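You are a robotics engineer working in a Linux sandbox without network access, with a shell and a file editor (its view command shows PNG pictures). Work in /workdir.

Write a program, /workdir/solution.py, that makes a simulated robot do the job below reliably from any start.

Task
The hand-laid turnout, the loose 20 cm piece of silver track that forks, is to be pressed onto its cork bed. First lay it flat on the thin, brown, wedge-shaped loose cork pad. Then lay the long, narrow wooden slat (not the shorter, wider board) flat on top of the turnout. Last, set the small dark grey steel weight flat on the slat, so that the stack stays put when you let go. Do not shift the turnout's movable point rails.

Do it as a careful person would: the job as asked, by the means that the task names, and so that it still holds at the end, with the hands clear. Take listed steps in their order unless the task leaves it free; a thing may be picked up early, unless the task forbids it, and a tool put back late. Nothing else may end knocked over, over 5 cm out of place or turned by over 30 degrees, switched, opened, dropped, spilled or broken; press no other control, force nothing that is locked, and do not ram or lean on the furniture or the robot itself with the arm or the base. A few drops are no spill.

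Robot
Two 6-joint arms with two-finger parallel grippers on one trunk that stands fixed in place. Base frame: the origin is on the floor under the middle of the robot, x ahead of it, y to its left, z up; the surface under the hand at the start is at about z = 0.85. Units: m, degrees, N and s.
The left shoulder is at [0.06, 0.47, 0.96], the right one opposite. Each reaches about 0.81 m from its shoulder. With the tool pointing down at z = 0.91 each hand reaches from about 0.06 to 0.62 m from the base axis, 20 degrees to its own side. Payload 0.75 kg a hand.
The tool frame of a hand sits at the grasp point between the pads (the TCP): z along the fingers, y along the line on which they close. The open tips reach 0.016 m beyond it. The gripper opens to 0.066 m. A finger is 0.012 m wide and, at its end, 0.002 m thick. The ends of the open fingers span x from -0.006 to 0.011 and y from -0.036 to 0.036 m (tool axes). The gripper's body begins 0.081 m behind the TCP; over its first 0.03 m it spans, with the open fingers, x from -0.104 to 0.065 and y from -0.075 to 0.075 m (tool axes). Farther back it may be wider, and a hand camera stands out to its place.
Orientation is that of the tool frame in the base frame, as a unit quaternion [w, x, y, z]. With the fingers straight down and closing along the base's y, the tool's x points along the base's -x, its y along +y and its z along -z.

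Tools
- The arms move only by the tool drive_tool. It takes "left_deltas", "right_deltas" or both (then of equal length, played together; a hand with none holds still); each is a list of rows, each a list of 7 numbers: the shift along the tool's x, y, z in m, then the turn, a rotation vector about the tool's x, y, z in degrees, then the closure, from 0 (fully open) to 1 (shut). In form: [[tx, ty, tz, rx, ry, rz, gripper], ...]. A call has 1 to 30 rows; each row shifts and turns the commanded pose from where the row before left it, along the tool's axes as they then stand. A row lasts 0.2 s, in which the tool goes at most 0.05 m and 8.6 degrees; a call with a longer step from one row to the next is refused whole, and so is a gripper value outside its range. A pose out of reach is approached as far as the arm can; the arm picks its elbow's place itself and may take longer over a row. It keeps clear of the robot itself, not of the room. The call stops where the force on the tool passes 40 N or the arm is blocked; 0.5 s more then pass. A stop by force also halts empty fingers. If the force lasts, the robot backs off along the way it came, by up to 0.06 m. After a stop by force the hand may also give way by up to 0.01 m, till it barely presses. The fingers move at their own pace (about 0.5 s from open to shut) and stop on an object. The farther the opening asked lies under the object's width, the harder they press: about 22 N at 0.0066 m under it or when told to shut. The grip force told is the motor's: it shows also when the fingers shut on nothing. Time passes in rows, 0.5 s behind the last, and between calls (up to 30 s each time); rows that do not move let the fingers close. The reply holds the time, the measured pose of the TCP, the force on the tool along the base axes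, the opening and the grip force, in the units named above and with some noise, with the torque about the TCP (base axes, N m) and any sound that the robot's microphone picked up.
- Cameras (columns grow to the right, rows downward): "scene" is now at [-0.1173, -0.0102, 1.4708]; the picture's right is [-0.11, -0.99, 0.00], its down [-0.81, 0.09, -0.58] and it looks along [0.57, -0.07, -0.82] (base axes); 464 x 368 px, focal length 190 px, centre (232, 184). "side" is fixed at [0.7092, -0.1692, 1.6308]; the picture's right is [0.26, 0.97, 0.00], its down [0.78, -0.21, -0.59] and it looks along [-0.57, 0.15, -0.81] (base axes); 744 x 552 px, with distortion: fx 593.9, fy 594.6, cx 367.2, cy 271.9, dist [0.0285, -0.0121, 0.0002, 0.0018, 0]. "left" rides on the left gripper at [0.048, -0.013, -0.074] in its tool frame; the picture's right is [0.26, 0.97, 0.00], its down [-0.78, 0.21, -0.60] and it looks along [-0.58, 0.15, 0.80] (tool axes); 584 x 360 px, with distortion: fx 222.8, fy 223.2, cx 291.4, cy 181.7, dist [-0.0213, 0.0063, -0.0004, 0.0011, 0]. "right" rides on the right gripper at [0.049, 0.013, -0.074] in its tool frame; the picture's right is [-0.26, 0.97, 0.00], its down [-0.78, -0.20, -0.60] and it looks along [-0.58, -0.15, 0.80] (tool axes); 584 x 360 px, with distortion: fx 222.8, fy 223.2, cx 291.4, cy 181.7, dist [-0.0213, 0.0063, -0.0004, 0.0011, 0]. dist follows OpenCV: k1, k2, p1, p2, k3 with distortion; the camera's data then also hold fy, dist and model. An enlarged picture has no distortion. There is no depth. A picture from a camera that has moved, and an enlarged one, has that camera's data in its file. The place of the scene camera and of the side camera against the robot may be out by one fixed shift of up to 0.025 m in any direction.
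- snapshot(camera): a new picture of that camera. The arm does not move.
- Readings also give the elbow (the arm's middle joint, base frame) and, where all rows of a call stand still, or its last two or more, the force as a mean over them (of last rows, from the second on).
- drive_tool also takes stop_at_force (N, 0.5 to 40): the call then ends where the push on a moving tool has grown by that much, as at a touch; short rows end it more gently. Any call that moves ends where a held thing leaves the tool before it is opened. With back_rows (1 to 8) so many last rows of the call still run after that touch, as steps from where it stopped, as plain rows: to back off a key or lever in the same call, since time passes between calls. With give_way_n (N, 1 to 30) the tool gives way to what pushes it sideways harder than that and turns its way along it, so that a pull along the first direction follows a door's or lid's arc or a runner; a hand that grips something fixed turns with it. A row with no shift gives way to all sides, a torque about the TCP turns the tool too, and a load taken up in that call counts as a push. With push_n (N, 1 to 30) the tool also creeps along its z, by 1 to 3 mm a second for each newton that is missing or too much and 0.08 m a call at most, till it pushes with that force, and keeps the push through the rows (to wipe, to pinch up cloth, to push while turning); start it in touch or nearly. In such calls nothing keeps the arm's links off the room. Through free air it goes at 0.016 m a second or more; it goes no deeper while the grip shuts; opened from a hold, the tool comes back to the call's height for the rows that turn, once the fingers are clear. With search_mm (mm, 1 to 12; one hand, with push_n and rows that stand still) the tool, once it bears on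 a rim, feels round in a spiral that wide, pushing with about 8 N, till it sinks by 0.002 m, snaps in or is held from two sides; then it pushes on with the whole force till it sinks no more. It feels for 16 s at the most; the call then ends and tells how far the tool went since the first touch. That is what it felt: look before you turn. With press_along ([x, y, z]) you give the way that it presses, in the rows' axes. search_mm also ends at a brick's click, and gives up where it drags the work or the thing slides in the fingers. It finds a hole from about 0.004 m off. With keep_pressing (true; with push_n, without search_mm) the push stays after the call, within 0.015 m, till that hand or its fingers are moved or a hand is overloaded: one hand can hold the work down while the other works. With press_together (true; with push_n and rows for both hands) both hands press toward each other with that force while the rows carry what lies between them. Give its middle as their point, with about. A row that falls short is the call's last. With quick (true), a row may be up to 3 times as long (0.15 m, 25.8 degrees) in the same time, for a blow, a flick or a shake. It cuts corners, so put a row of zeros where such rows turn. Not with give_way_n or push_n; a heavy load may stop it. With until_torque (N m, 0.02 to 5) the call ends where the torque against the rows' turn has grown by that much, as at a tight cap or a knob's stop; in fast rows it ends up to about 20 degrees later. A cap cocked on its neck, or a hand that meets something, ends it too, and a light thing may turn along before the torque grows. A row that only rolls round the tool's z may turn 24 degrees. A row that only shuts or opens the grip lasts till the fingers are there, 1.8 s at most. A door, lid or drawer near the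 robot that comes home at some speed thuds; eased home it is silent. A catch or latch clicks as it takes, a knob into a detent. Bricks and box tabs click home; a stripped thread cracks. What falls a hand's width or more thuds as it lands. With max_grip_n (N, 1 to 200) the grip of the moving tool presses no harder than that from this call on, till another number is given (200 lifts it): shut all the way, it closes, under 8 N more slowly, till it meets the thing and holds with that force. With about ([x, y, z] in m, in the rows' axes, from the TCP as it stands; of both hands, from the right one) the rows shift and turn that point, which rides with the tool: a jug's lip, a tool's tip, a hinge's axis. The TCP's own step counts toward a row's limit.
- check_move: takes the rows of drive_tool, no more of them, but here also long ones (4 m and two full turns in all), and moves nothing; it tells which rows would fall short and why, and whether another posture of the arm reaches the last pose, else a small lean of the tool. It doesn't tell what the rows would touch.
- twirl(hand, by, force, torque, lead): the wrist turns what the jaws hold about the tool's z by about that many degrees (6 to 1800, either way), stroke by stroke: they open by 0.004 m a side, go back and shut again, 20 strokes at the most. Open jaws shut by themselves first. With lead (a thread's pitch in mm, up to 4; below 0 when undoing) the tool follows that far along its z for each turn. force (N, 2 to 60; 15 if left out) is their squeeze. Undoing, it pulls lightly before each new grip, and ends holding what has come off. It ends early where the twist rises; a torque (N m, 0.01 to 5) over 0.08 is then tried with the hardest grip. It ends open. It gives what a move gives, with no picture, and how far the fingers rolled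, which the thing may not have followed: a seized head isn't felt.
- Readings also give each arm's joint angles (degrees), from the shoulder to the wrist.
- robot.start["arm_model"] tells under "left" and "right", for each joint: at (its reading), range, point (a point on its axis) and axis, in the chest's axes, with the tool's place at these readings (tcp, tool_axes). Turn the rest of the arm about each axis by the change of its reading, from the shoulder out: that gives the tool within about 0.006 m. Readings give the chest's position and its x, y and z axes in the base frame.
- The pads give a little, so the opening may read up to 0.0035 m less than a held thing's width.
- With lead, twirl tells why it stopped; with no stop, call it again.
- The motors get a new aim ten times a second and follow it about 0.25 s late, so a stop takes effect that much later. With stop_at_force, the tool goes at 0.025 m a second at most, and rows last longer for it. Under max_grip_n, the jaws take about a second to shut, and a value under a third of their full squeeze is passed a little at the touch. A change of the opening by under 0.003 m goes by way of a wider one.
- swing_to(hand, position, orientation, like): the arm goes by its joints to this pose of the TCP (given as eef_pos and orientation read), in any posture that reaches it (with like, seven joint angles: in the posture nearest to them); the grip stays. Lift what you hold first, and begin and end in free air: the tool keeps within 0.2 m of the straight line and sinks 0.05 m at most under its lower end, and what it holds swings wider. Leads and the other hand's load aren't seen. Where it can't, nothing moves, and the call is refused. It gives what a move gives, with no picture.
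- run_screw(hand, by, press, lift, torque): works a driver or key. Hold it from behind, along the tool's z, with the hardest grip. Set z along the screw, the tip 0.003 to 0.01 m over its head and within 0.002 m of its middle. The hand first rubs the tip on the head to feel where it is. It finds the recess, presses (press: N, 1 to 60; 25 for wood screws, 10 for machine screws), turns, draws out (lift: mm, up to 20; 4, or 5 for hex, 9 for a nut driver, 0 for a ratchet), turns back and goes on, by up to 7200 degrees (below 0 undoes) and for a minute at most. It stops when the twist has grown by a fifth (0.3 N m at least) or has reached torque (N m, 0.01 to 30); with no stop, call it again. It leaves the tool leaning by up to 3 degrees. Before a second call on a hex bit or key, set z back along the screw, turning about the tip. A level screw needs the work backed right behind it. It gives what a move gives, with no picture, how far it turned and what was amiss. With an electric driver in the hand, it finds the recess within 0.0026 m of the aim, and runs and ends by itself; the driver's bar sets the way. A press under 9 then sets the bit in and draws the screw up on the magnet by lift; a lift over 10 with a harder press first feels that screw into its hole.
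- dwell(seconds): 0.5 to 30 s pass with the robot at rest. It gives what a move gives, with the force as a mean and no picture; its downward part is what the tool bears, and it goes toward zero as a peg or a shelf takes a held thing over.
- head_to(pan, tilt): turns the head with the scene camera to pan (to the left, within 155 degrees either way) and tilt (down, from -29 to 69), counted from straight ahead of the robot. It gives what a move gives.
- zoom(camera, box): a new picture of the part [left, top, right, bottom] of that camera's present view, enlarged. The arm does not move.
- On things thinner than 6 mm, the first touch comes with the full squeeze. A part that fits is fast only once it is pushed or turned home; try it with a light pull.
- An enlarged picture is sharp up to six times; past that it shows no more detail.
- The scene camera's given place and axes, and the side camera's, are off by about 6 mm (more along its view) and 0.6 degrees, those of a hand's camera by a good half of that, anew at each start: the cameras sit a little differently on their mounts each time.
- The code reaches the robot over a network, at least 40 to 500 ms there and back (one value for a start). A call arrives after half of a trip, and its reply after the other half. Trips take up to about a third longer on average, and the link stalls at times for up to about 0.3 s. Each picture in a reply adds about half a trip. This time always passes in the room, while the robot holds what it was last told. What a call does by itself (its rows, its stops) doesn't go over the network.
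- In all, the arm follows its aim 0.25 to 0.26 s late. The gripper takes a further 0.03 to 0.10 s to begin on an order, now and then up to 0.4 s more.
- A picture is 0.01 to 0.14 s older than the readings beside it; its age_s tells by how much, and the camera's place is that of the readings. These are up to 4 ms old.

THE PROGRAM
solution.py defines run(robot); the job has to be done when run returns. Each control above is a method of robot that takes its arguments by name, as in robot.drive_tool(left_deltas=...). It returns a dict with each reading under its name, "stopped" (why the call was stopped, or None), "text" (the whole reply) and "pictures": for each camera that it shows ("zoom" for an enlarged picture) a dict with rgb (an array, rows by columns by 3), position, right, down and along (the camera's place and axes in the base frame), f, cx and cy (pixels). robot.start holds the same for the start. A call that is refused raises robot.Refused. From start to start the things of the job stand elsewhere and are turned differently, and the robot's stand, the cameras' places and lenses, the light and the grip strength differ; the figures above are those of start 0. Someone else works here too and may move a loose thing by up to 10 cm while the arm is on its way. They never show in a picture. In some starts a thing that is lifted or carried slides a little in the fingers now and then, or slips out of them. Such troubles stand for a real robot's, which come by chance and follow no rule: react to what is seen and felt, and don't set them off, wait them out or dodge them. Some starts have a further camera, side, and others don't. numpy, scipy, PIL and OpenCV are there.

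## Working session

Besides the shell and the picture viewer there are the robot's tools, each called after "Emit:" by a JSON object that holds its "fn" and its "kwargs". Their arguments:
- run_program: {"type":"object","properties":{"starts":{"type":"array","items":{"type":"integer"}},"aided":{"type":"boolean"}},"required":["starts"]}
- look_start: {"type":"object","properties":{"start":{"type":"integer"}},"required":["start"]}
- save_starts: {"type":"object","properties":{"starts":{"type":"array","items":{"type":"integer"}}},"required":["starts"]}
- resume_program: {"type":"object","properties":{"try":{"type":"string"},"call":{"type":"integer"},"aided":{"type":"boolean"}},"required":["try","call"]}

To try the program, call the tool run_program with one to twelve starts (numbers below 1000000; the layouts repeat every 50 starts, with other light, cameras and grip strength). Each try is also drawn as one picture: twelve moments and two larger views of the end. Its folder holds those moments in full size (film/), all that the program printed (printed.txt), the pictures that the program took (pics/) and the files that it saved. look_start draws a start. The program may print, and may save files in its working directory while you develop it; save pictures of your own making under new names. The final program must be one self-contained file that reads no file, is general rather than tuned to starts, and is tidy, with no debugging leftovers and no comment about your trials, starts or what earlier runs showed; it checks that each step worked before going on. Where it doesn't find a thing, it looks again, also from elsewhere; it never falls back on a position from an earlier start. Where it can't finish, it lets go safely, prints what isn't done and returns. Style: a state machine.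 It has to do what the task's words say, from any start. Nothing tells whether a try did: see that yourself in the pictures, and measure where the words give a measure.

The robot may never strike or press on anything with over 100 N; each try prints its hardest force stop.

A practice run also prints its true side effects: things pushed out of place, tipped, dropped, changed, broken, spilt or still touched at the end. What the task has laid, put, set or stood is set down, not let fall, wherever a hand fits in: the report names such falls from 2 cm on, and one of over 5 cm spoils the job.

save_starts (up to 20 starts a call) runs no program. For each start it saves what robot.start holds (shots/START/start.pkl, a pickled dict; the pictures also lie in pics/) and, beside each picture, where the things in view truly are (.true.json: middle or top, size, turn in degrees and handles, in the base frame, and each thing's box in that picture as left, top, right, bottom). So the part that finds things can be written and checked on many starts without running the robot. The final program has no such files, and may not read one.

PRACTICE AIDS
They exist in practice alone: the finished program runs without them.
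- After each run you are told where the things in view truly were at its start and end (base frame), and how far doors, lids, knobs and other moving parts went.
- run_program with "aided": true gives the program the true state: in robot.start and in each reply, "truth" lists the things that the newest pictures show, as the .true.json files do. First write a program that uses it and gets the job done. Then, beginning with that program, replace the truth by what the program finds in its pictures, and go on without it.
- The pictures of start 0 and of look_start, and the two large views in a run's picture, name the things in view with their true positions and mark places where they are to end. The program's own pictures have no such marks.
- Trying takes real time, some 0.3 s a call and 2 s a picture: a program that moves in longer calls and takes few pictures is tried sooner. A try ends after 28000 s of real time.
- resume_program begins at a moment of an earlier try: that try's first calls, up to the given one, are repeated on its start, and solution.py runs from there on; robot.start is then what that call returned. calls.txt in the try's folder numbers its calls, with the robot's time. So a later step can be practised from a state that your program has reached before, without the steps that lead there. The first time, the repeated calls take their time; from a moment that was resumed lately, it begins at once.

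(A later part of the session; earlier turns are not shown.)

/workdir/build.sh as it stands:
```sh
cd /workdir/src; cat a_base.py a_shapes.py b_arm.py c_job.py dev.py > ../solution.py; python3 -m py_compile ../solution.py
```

```bash
cd /workdir; sed -n 1,250p src/c_job.py
```

```text
# ---------------------------------------------------------------- the bench as a whole

class Scene:
    """What the head's camera shows: the map of the bench and the places of the things on it."""

    CLUTTER_HEIGHT = 0.032

    def __init__(self, robot):
        self.robot, self.places, self.earlier = robot, {}, {}
        robot.head_to(pan=0, tilt=52)
        whole = View(robot.snapshot(camera="scene")["pictures"]["scene"])
        size = np.array(whole.log.shape[1::-1]) * whole.focal[0] / 740
        middles = whole.project([(0.37, 0.215, BENCH_Z), (0.37, -0.205, BENCH_Z)])
        self.boxes = [[int(value) for value in (*(middle - size / 2), *(middle + size / 2))] for middle in middles]
        self.tilt, self.rise = np.eye(3), 0.0
        self.photograph()

    def photograph(self):
        self.pictures = [self.robot.zoom(camera="scene", box=box)["pictures"]["zoom"] for box in self.boxes]
        self.earlier, self.places = {**self.earlier, **self.places}, {}
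        self._draw_map()

    def _draw_map(self):
        views = [View(picture) for picture in self.pictures]
        for view in views:
            view.pose = pose(view.eye + (0, 0, self.rise), self.tilt @ view.pose[:3, :3])
        self.bench = BenchMap(views)

    def calibrate(self, hand_views):
        """Corrects the camera's tilt by pictures of the hands' cameras and its height by the things' sizes."""
        equations = [self.bench.register(view, search=True) for view in hand_views]
        self.tilt = turn(camera_tilt([equation for equation in equations if equation]))
        self._draw_map()
        scale = np.mean([shape.apparent_size(self.bench) or 1 for shape in (TURNOUT, SLAT)])
        self.rise = (self.bench.eye[2] - BENCH_Z) * (1 / scale - 1)
        note('calibrated', [e is not None for e in equations], turn_vector(self.tilt), round(scale, 4))
        self._draw_map()

    def locate(self, view):
        """Seeks the things that are still missing in a map, from the top of the stack down."""
        for shape in STACK[::-1]:
            if shape not in self.places:
                self._seek(shape, view)
            if shape in self.places:
                view = view.without(shape.body(self.places[shape], 0.001))

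    def _seek(self, shape, view):
        earlier = self.earlier.get(shape)
        note(dump=('known', view, shape.name, earlier))
        place = shape.find(view, [] if earlier is None else [earlier])
        if place is not None:
            place = self._rest(shape, place, view.eye)
        if earlier is not None:     # within the stack, edges crowd and hide each other: what the hands knew holds
            covered = bool(self.load_on(shape, earlier))
            if place is None:
                place = earlier if covered else None
            elif (covered or earlier[2, 3] > BENCH_Z) and all(np.abs(shape.offset(earlier, place)) < (0.005, 0.0035, 3)):
                place = earlier
        if place is not None:
            self.places[shape] = place

    def _rest(self, shape, place, eye):
        """Slides a place along the line of sight until it rests on the bench or on a thing lower in the stack."""
        def at_level(level):
            sight = eye - (place @ shape.face)[:3, 3]
            x, y, _ = place[:3, 3] + sight * (level - place[2, 3]) / sight[2]
            return level_pose(x, y, level, yaw_of(place))

        for lower in STACK[:STACK.index(shape)][::-1]:
            if lower in self.earlier:
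                lifted = at_level(self.earlier[lower][2, 3] + lower.height)
                if all(np.abs(lower.offset(self.earlier[lower], lifted)[:2]) < (lower.length / 2, lower.width / 2)):
                    return lifted
        return at_level(BENCH_Z)

    def load_on(self, shape, place):
        """The things later in the stack that lie on a thing at this place."""
        return [upper for upper in STACK[STACK.index(shape) + 1:] if upper in self.places
                and overlap(upper.footprint(self.places[upper]), shape.footprint(place))]

    def seat(self, shape):
        """Where a thing belongs: centred on the one before it in the stack."""
        support = STACK[STACK.index(shape) - 1]
        return self.places[support] @ pose((0, 0, support.height))

    def unseated(self):
        """The things from the first one on that is not seen to lie on its seat."""
        for index in range(1, len(STACK)):
            support, shape = STACK[index - 1:index + 1]
            if support not in self.places or shape not in self.places or any(
                    np.abs(shape.offset(self.seat(shape), self.places[shape]))
                    > (0.015, 0.0055, 15 if shape is WEIGHT else 6)):
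                return STACK[index:]
        return ()

    def _clutter(self, size):
        """Where the map shows something other than bare wood or the job's things, at least `size` mm thick."""
        mask = shrink(grow(~self.bench.wood, 4), 4) & self.bench.clear
        for shape, place in self.places.items():
            mask &= ~self.bench.covered_by(shape.body(place, 0.007))
        return grow(shrink(mask, size // 2), size // 2 - 2)

    def room(self, moved):
        """A function that tells how far places (complex) are from the bench's edge and from all but one thing."""
        bench = self.bench
        taken = self._clutter(8) | ~bench.clear
        for shape, place in self.places.items():
            if shape is not moved:
                taken |= bench.covered_by(shape.footprint(place, 0.002))
        if moved is not TURNOUT:
            taken |= bench.covered_by(TURNOUT.footprint(self.seat(TURNOUT)))
        return bench.distance_to(taken)

    def highest_under(self, moved, way):
        """The level of the highest top that a thing passes over on its way through these places."""
        level, clutter = BENCH_Z, self._clutter(22)
        for place in way:
            swept = moved.footprint(raised(place, BENCH_Z - place[2, 3]), 0.012)
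            if clutter[self.bench.covered_by(swept)].any():
                return BENCH_Z + self.CLUTTER_HEIGHT
            for shape, other in self.places.items():
                if shape is not moved and overlap(swept, shape.footprint(other)):
                    level = max(level, other[2, 3] + shape.height)
        return level


# ---------------------------------------------------------------- planning

def flat(place):
    """A place as a position and a heading, both complex."""
    return place[:3, 3] @ (1, 1j, 0), np.exp(1j * np.radians(yaw_of(place)))


class Grip:
    """How a hand takes a thing: at which of its holds, which way round, and leaning by how much."""

    def __init__(self, arm, shape, hold, flip, pitch):
        self.arm, self.shape, self.flip, self.pitch = arm, shape, flip, pitch
        self.frame, self.width = hold
        self.offset = self.frame[0, 3]
        self.drags = shape is TURNOUT and pitch != 0    # in leaning fingers it pivots, and its far end stays down
        self.key = (arm.side, shape.name, self.offset, flip, pitch)

    @classmethod
    def choices(cls, arms, shape):
        return [cls(arm, shape, hold, flip, pitch) for arm in arms for hold in shape.holds
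                for flip in (0, 180) for pitch in (0, -8, 8, -16, 16, -24, 24)]

    def hand(self, place):
        """The hand's pose on the thing: fingertips level with its underside, or higher on the tall weight."""
        height = 0.0043 * abs(np.sin(np.radians(self.pitch))) + (0.004 if self.shape is WEIGHT else 0)
        lean = pose(rotation=turn((0, -self.pitch, 0)))
        return place @ self.frame @ level_pose(0, 0, height, self.flip) @ lean @ FINGERS_DOWN @ pose(-TIP)

    def cost(self, start, goal, gain=0.0):
        """How awkward it is to carry the thing between flat places (also arrays of them); infinite if impossible.

        `gain` is the reach that the hand may add at the goal by leaning.
        """
        pitch, length = np.radians(self.pitch), HAND_LENGTH + TIP[2]
        height = BENCH_Z + 0.025 + length * np.cos(pitch)
        tips = [position + self.offset * heading for position, heading in (start, goal)]
        twists = [np.angle(heading * (-1 if self.flip else 1) / self.arm.bearing(tip))
                  for tip, (_, heading) in zip(tips, (start, goal))]
        twist, swing = np.maximum(np.abs(twists[0]), np.abs(twists[1])), twists[1] - twists[0]
        longest, possible = 0, twist < np.radians(155)
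        for share in np.linspace(0, 1, 5):
            tip = tips[0] + share * (tips[1] - tips[0])
            ahead = np.exp(1j * (np.angle(self.arm.bearing(tip)) + twists[0] + share * swing))
            stretch = self.arm.stretch(tip - length * np.sin(pitch) * ahead, height)
            longest, possible = np.maximum(longest, stretch), possible & (stretch < Arm.FULL_STRETCH + share * gain)
        off_centre = (self.offset - self.shape.holds[0][0][0, 3]) / (0.003 if self.shape is TURNOUT else 0.01)
        cost = ((np.maximum(longest - self.arm.easy_stretch, 0) / 0.013) ** 3 + (self.pitch / 8) ** 2
                + (twist / np.radians(130)) ** 2 + np.abs(swing) / 4 + off_centre ** 2)
        if self.drags:
            cost = cost + 25 + np.abs(tips[1] - tips[0]) / 0.004 + np.abs(np.angle(goal[1] / start[1], deg=True))
        return np.where(possible, cost, np.inf)

    def cost_to_seat(self, start, seat):
        return np.inf + 0 * start[0].real if self.drags else self.cost(start, flat(seat), gain=0.03)

    def crowding(self, place, room):
        """The cost of other things lying where the open fingers come down."""
        position, heading = flat(place)
        fingers = position + heading * (self.offset + np.array([1j, -1j]) * (self.width / 2 + 0.007))
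        return (max(0, 0.01 - room(fingers).min()) / 0.003) ** 2


def free_spots(shape, room):
    """The flat places where a thing can be put down on the bench, and what it costs that some are cramped."""
    xs, ys, yaws = np.meshgrid(np.arange(0.18, 0.5, 0.012), np.arange(-0.25, 0.25, 0.012), np.arange(0, 360, 15))
    positions, headings = (xs + 1j * ys).ravel(), np.exp(1j * np.radians(yaws.ravel()))
    corners = shape.footprint(np.eye(4)) @ (1, 1j, 0)
    outline = np.linspace(corners, np.roll(corners, -1), 12, endpoint=False).ravel()
    frame, width = shape.holds[0]
    fingers = frame[0, 3] + np.array([1j, -1j]) * (width / 2 + 0.008)
    space = room(positions + headings * np.append(outline, fingers)[:, None]).min(0)
    usable = space > 0.008
    return (positions[usable], headings[usable]), (np.maximum(0.025 - space[usable], 0) / 0.01) ** 2


def plan_transfer(scene, arms, shape, aside, failed):
    """The grip, the goal and the purpose of the next carry; grips that have failed before count as worse.

    The goal is the thing's seat if one hand can well bring it there and it is not to go aside,
    else a free spot from where it can be brought there.
    """
    place, room = scene.places[shape], scene.room(shape)
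    grips = Grip.choices(arms, shape)
    seats = [scene.seat(shape if not aside else TURNOUT) @ level_pose(0, 0, 0, flip)
             for flip in range(0, 360, shape.period)]
    taking = {grip: grip.crowding(place, room) + 2 * failed.count(grip.key) for grip in grips}
    options = [(taking[grip] + grip.cost_to_seat(flat(place), seat), grip, seat, "seat")
               for grip in grips for seat in seats if not aside]
    spots, cramped = free_spots(shape, room)
    if len(cramped) and all(cost > 8 for cost, *_ in options):
        onward = np.min([grip.cost_to_seat(spots, seat) for grip in grips for seat in seats], 0)
        detour = 8 + cramped + (np.minimum(onward, 60) if aside else onward)
        detour[np.abs(spots[0] - flat(place)[0]) < 0.02] = np.inf
        for grip in grips:
            costs = taking[grip] + grip.cost(flat(place), spots) + detour
            position, heading = spots[0][costs.argmin()], spots[1][costs.argmin()]
            spot = level_pose(position.real, position.imag, BENCH_Z, np.angle(heading, deg=True))
            options.append((costs.min(), grip, spot, "spot"))
    cost, *plan = min(options, key=lambda option: option[0], default=(np.inf,))
    if np.isinf(cost):
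        raise Trouble(f"no hand can bring the {shape.name} to its place")
    note('PLAN', shape.name, plan[0].arm.side, 'offset', round(plan[0].offset, 3), 'flip', plan[0].flip, 'pitch', plan[0].pitch, plan[2], plan[1][:3, 3], round(yaw_of(plan[1])), 'cost %.1f' % cost)
    return plan


def plan_way(scene, grip, held, end):
    """The cost of the best way to carry a load to a pose of the hand, and the pose at that way's bend.

    The load is to stay over the bench, and the turnout's far end, which may sag, clear of other things.
    """
    arm, start = grip.arm, grip.arm.hand
    first, last, swing = flat(start)[0], flat(end)[0], arm.swing(start, end)
    xs, ys, shares = np.meshgrid(*[np.linspace(-0.12, 0.12, 9)] * 2, np.linspace(0, 1, 5))
    bends, shares = (first + last) / 2 + (xs + 1j * ys).ravel(), shares.ravel()
    hands, turns = [np.vstack([np.linspace(begin, middle, 20), np.linspace(middle, finish, 20)])
                    for begin, middle, finish in ((first, bends, last), (0, shares * swing, swing))]

    def track(point):
        return hands + (point @ (1, 1j, 0) - first) * np.exp(1j * np.radians(turns))

    def length_near(point, distance):
        places = track(carry(start @ held, point))
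```

```bash
cd /workdir; sed -n 250,490p src/c_job.py; cat src/dev.py; cat sm.py; ls runs
```

```text
        places = track(carry(start @ held, point))
        return (np.abs(np.diff(places, axis=0)) * (distance(places[1:]) < 0.012)).sum(0)

    cost = np.abs(bends - first) + np.abs(last - bends) + 0.02 * np.abs(shares - 0.5)
    cost += 20 * length_near((0, 0, 0), scene.bench.distance_to(~scene.bench.clear))
    if grip.shape is TURNOUT:
        room = scene.room(TURNOUT)
        cost += 3 * sum(length_near((0.095, side, 0), room) for side in (-0.014, 0.014))
    wrist = carry(start, (0, 0, -HAND_LENGTH))
    stretch = arm.stretch(track(wrist), wrist[2])
    cost += 100 * np.maximum(stretch.max(0) - max(arm.easy_stretch + 0.02, stretch[[0, -1]].max()), 0)
    twists = arm.twist(start) + turns - np.angle(arm.bearing(hands) / arm.bearing(first), deg=True)
    cost += np.maximum(np.abs(twists).max(0) - 160, 0)
    bend, share = bends[cost.argmin()], shares[cost.argmin()]
    note('   way %.2f direct %.2f' % (cost.min(), cost[len(cost) // 2]), np.round(1e3 * (bend - (first + last) / 2)), share)
    return cost.min(), pose((bend.real, bend.imag, start[2, 3]), turn((0, 0, share * swing)) @ start[:3, :3])


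# ---------------------------------------------------------------- the job

class Job:
    """A state machine: each state is a method that returns the next one."""

    MAX_TROUBLES, MAX_CARRIES = 8, 16
    CLEARANCE = 0.024                       # under a load, which may sag or slide in the fingers
    HIGHEST_CARRY = BENCH_Z + 0.045
    LOOKOUTS = ((0.42, 0.22), (0.42, 0.05), (0.3, 0.05), (0.3, 0.22))

    def __init__(self, robot):
        self.robot = robot
        self.arms = [Arm(robot, side) for side in ("left", "right")]
        self.first_views = [(View(robot.start["pictures"][arm.side]), arm.joints) for arm in self.arms]
        self.scene = None
        self.grip = self.goal = None        # of the carry under way
        self.purpose = None                 # of that carry: "seat", "spot" or "back"
        self.held = None                    # the thing's pose in the hand's frame
        self.failed = []                    # the keys of the grips that ended in trouble
        self.doubted = {}                   # places at which a hand's camera has missed a thing
        self.troubles = self.carries = 0

    def run(self):
        state = self.prepare
        while state:
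            note(state.__name__)
            try:
                state = state()
            except (Trouble, self.robot.Refused, cv2.error, np.linalg.LinAlgError) as trouble:
                print(f"{state.__name__}: {trouble}")
                note('TROUBLE', trouble)
                self.troubles += 1
                self.failed += [self.grip.key] if self.grip else []
                state = self.recover if self.troubles < 2 * self.MAX_TROUBLES else self.report

    # ---- states

    def prepare(self):
        """Clears the head's view, maps the bench and ties the arms to that map."""
        for arm in self.arms:
            arm.park()
        self.scene = Scene(self.robot)
        self.scene.calibrate([view for view, _ in self.first_views])
        for arm, (view, joints) in zip(self.arms, self.first_views):
            if self.scene.bench.register(view, search=True):
                arm.learn(view, joints)
        return self.survey

    def survey(self):
        """Finds all things anew, with the hands clear."""
        self.scene.photograph()
        self.scene.locate(self.scene.bench)
        if self.troubles > self.MAX_TROUBLES or self.carries > self.MAX_CARRIES or not self.scene.unseated():
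            return self.report
        return self.look_around if self.missing() else self.decide

    def look_around(self):
        """Seeks what the head's camera misses with the hands' cameras."""
        for arm in self.arms:
            for x, y in self.LOOKOUTS:
                if self.missing():
                    arm.move(arm.within_reach(arm.upright(x, y, BENCH_Z + 0.16)), step=0.04)
                    self.scene.locate(BenchMap([arm.look(self.scene.bench)]))
            arm.park()
        if self.missing():
            raise Trouble("not found: " + ", ".join(self.missing()))
        return self.decide if self.scene.unseated() else self.report

    def decide(self):
        """Plans the next carry: the lowest thing that is not on its seat, or first what is in its way."""
        scene = self.scene
        shape, *later = scene.unseated()
        in_the_way = scene.load_on(shape, scene.places[shape]) + [
            other for other in later
            if overlap(other.footprint(scene.places[other], 0.008), shape.footprint(scene.seat(shape)))]
        shape = max(in_the_way, key=STACK.index, default=shape)
        self.grip, self.goal, self.purpose = plan_transfer(scene, self.arms, shape, bool(in_the_way), self.failed)
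        self.carries += 1
        return self.approach

    def approach(self):
        """Brings the open fingers down over the thing, looking twice whether it is still there."""
        grip, arm, shape = self.grip, self.grip.arm, self.grip.shape
        arm.asked_opening = grip.width + 0.016
        arm.move(arm.within_reach(raised(grip.hand(self.scene.places[shape]), 0.085)), step=0.04)
        hand = grip.hand(self.confirm(shape))
        clear = 0.024 if shape is WEIGHT else 0.009
        arm.move(raised(hand, clear + 0.025), raised(hand, clear + 0.005), step=0.012)
        arm.settle(grip.hand(self.confirm(shape)), clear)
        return self.grasp

    def grasp(self):
        """Takes the thing by its sides; the thin ones need the fingertips down on what they lie on."""
        grip, arm, shape = self.grip, self.grip.arm, self.grip.shape
        place = self.scene.places[shape]
        hand = grip.hand(place)
        if shape is TURNOUT or shape is SLAT and place[2, 3] == BENCH_Z:
            arm.touch(hand, grip.width + 0.008)
        else:
            arm.lower(hand)
        if not arm.pinch(grip.width):
            raise Trouble(f"the {shape.name} is not properly between the fingers")
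        note('   grasped', gap(hand, arm.hand)[0] * 1e3, gap(hand, arm.hand)[1])
        along, _, up = carry(inverse(place), arm.hand[:3, 3]) - carry(inverse(place), hand[:3, 3])
        self.held = inverse(hand) @ place @ pose((-along, 0, -up))
        arm.move(raised(arm.hand, 0.008), raised(arm.hand, self.CLEARANCE), step=0.008)
        self.check_load()
        return self.transport

    def transport(self):
        """Carries the thing over its goal. It stops beside a seat first, to see the support."""
        arm, shape = self.grip.arm, self.grip.shape
        if self.purpose == "seat":
            above = raised(self.goal @ inverse(self.held), 0.03)
            sides = [pose(self.goal[:3, :3] @ (0, side, 0) + above[:3, :3] @ (0.025, 0, 0) * (1, 1, 0)) @ above
                     for side in (0.05, -0.05)]
            self.travel(arm.within_reach(min(sides, key=lambda hand: 2 * abs(arm.bearing(flat(hand)[0]))
                                             + plan_way(self.scene, self.grip, self.held, arm.within_reach(hand))[0])))
            on_seat = inverse(self.scene.seat(shape)) @ self.goal
            self.confirm(STACK[STACK.index(shape) - 1], self.check_load())
            self.goal = self.scene.seat(shape) @ on_seat
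        hand = self.hand_at_goal()
        self.travel(hand)
        arm.move(raised(hand, 0.013), step=0.01)
        self.check_load()
        arm.settle(hand, 0.008)
        return self.set_down

    def set_down(self):
        arm, shape = self.grip.arm, self.grip.shape
        arm.lower(self.hand_at_goal())
        landed = arm.hand @ self.held
        note('   landed', gap(self.goal, landed)[0] * 1e3, gap(self.goal, landed)[1])
        self.scene.places[shape] = level_pose(*landed[:2, 3], self.goal[2, 3], yaw_of(landed))
        return self.let_go

    def let_go(self):
        """Opens the fingers a little, draws them straight up and clears the view."""
        arm, self.held = self.grip.arm, None
        arm.set_opening(self.grip.width + 0.012)
        if arm.hand[2, 3] < BENCH_Z + 0.08:
            arm.move(raised(arm.hand, 0.01), raised(arm.hand, 0.03),
                     arm.within_reach(raised(arm.hand, 0.09)), step=0.015)
        arm.park()
        self.grip = None
        return self.survey

    def recover(self):
        """Puts back what the hand still holds, or puts it down on the spot if that has failed too."""
        if self.grip is None:
            for arm in self.arms:
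                arm.park()
            return self.survey if self.scene else self.prepare
        if not self.holding():
            return self.let_go
        if self.purpose != "back":
            self.goal, self.purpose = self.scene.places[self.grip.shape], "back"
            return self.transport
        here = self.grip.arm.hand @ self.held
        self.goal = level_pose(*here[:2, 3], BENCH_Z, yaw_of(here))
        return self.set_down

    def report(self):
        left = self.scene.unseated() if self.scene else STACK[1:]
        for shape in left:
            print(f"Not done: the {shape.name} is not seen lying on the {STACK[STACK.index(shape) - 1].name}.")
        if not left:
            print("Done: turnout on the cork pad, slat on the turnout, weight on the slat.")

    # ---- steps and checks that the states share

    def missing(self):
        return [shape.name for shape in STACK if shape not in self.scene.places]

    def holding(self):
        return self.held is not None and self.grip.arm.opening > self.grip.width - 0.004

    def hand_at_goal(self):
        return self.grip.arm.leaning(self.goal @ inverse(self.held))

    def travel(self, hand):
        """Carries the load over to the hand's pose, just high enough to clear what lies on the way."""
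        arm, shape = self.grip.arm, self.grip.shape
        way = [arm.hand, plan_way(self.scene, self.grip, self.held, hand)[1], hand]
        below = self.scene.highest_under(shape, [step @ self.held for step in arm.route(*way[1:], step=0.015)])
        for index, load in enumerate([step @ self.held for step in way]):
            lift = below + self.CLEARANCE - carry(load, shape.corners)[:, 2].min()
            way[index] = raised(way[index], min(lift, self.HIGHEST_CARRY - load[2, 3]))
        note('   travel', [round(1e3 * ((end @ self.held)[2, 3] - BENCH_Z)) for end in way])
        arm.move(*way, step=0.02)

    def confirm(self, shape, view=None):
        """Makes sure with the hand's camera that a thing still lies where it was; returns its place."""
        view = view or self.grip.arm.look(self.scene.bench)
        known = self.scene.places[shape]
        place, score, share = shape.fit(view, known)
        _, sideways, turned = shape.offset(known, place)
        note(dump=('confirm', view, shape.name, known))
        note('   confirm', shape.name, shape.offset(known, place) * (1e3, 1e3, 1), 'score %.2f share %.2f' % (score, share))
        if share < 0.1:
            return known
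        if score < 0.55:
            seen_again = shape in self.doubted and all(np.abs(shape.offset(self.doubted[shape], known)) < (0.002, 0.0015, 1.5))
            if seen_again and score > 0.25:
                return known
            self.doubted[shape] = known
            raise Trouble(f"the {shape.name} is not where it was")
        if abs(sideways) > 0.002 or abs(turned) > 2.5:
            self.scene.places[shape] = known @ level_pose(0, sideways, 0, turned)
        return self.scene.places[shape]

    def check_load(self):
        """Makes sure that the thing is still in the fingers; returns the hand's picture without it."""
        arm, shape = self.grip.arm, self.grip.shape
        if not self.holding():
            raise Trouble(f"the {shape.name} has slipped out")
        view = arm.look(self.scene.bench, shape.body(self.held, 0.004))
        note(dump=('load', view, shape.name, arm.hand @ self.held, arm.hand))
        return view.without(shape.body(arm.hand @ self.held, 0.002))


import pickle, time, traceback
np.set_printoptions(suppress=True, linewidth=200, precision=2)
CLOCK = [0, 0]
DUMPS = []
def note(*a, dump=None):
    if dump: v = dump[1]; DUMPS.append((CLOCK[0], dump[0], dict(log=v.log.astype(np.float16), clear=v.clear, pose=v.pose, focal=v.focal, centre=v.centre, distortion=v.distortion, **({'colour': v.colour} if hasattr(v, 'colour') else {})), *dump[2:])); return
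    open('trace.txt', 'a').write('%3d %5.1f ' % tuple(CLOCK) + ' '.join(map(str, a)) + '\n')
class Recorder:
    def __init__(s, robot):
        s._r = robot; s.start = robot.start; s.Refused = robot.Refused; s.log = [('start', {}, robot.start)]
    def __getattr__(s, name):
        def call(**k):
            o = getattr(s._r, name)(**k); s.log.append((name, k, o)); CLOCK[:] = len(s.log) - 1, o.get('t', CLOCK[1]); return o
        return call
def run(robot):
    robot = Recorder(robot)
    try:
        Job(robot).run()
    except Exception:
        traceback.print_exc(); note(traceback.format_exc())
    finally:
        pickle.dump(robot.log, open('log.pkl', 'wb')); pickle.dump(DUMPS, open('dumps.pkl', 'wb'))
# one-line summary per try of a run
import sys,glob,pickle,re,numpy as np
N={'hand-laid turnout':'T','cork turnout pad':'P','wooden slat':'S','steel gluing weight':'W'}
for d in sorted(glob.glob(f'runs/{sys.argv[1]}_start*'),key=lambda d:int(d.split('start')[1])):
    try: L=pickle.load(open(d+'/log.pkl','rb'))
    except Exception as e: print(d,'no log'); continue
    cur={}; first={}; bl=[]
    for n,k,o in L:
        for t in o.get('truth') or []:
            cur[t['name']]=t; first.setdefault(t['name'],t)
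            if t['name']=='point blades': bl.append(t['now'])
    tr=open(d+'/trace.txt').read(); out=d[5:]+' calls %d carries %d'%(len(L),tr.count('PLAN'))
    if cur:
        g={v:cur[k] for k,v in N.items()}
        def fr(k):
            yaw=g[k]['yaw']+{'T':86.85,'P':3.8}.get(k,0); h=np.exp(1j*np.radians(yaw)); return complex(*g[k]['centre'][:2])-h*{'T':(0.08-7.24j)/1e3,'P':3.81j/1e3}.get(k,0),h
        for a,b in ('PT','TS','SW'):
            (p,h),(q,h2)=fr(a),fr(b); e=(q-p)/h*1e3; ang=np.angle(h2/h,deg=True); ang=ang if b=='T' else (ang+90)%180-90
            out+=' %s(%.0f %.1f %.0f z%.0f)'%(b,e.real,e.imag,ang,g[b]['centre'][2]*1e3)
        out+=' padmove %.0f blades %s/%s'%(1e3*np.linalg.norm(np.subtract(g['P']['centre'],first['cork turnout pad']['centre'])),bl[-1] if bl else None,max(map(abs,bl)) if bl else None)
    print(out,'|','; '.join(m[0]+' '+m[1][:60] for m in re.findall(r'(\d+)\s+[\d.]+ TROUBLE (.*)',tr)),'| regfail',tr.count('failed True'),'EXC' if 'Traceback' in tr else '')
003_start0
004_start0
004_start1
004_start2
005_start3
006_start10
006_start11
006_start12
006_start13
006_start14
006_start15
006_start4
006_start5
006_start6
006_start7
006_start8
006_start9
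007_start0
007_start2
007_start5
007_start6
008_start2
008_start5
008_start52
008_start55
009_start105
009_start2
009_start52
009_start55
010_start105
010_start2
010_start52
011_start105
011_start2
012_start0
012_start2
012_start5
012_start6
012_start7
012_start9
013_start0
013_start1
013_start10
013_start11
013_start12
013_start13
013_start3
013_start4
013_start5
013_start7
013_start8
013_start9
014_start13
014_start3
015_start1
015_start10
015_start16
015_start20
015_start21
015_start23
015_start24
015_start26
015_start28
015_start4
```

```bash
cd /workdir; sh build.sh; cp -r src src_v5; wc -l solution.py
```

```text
1301 solution.py
```

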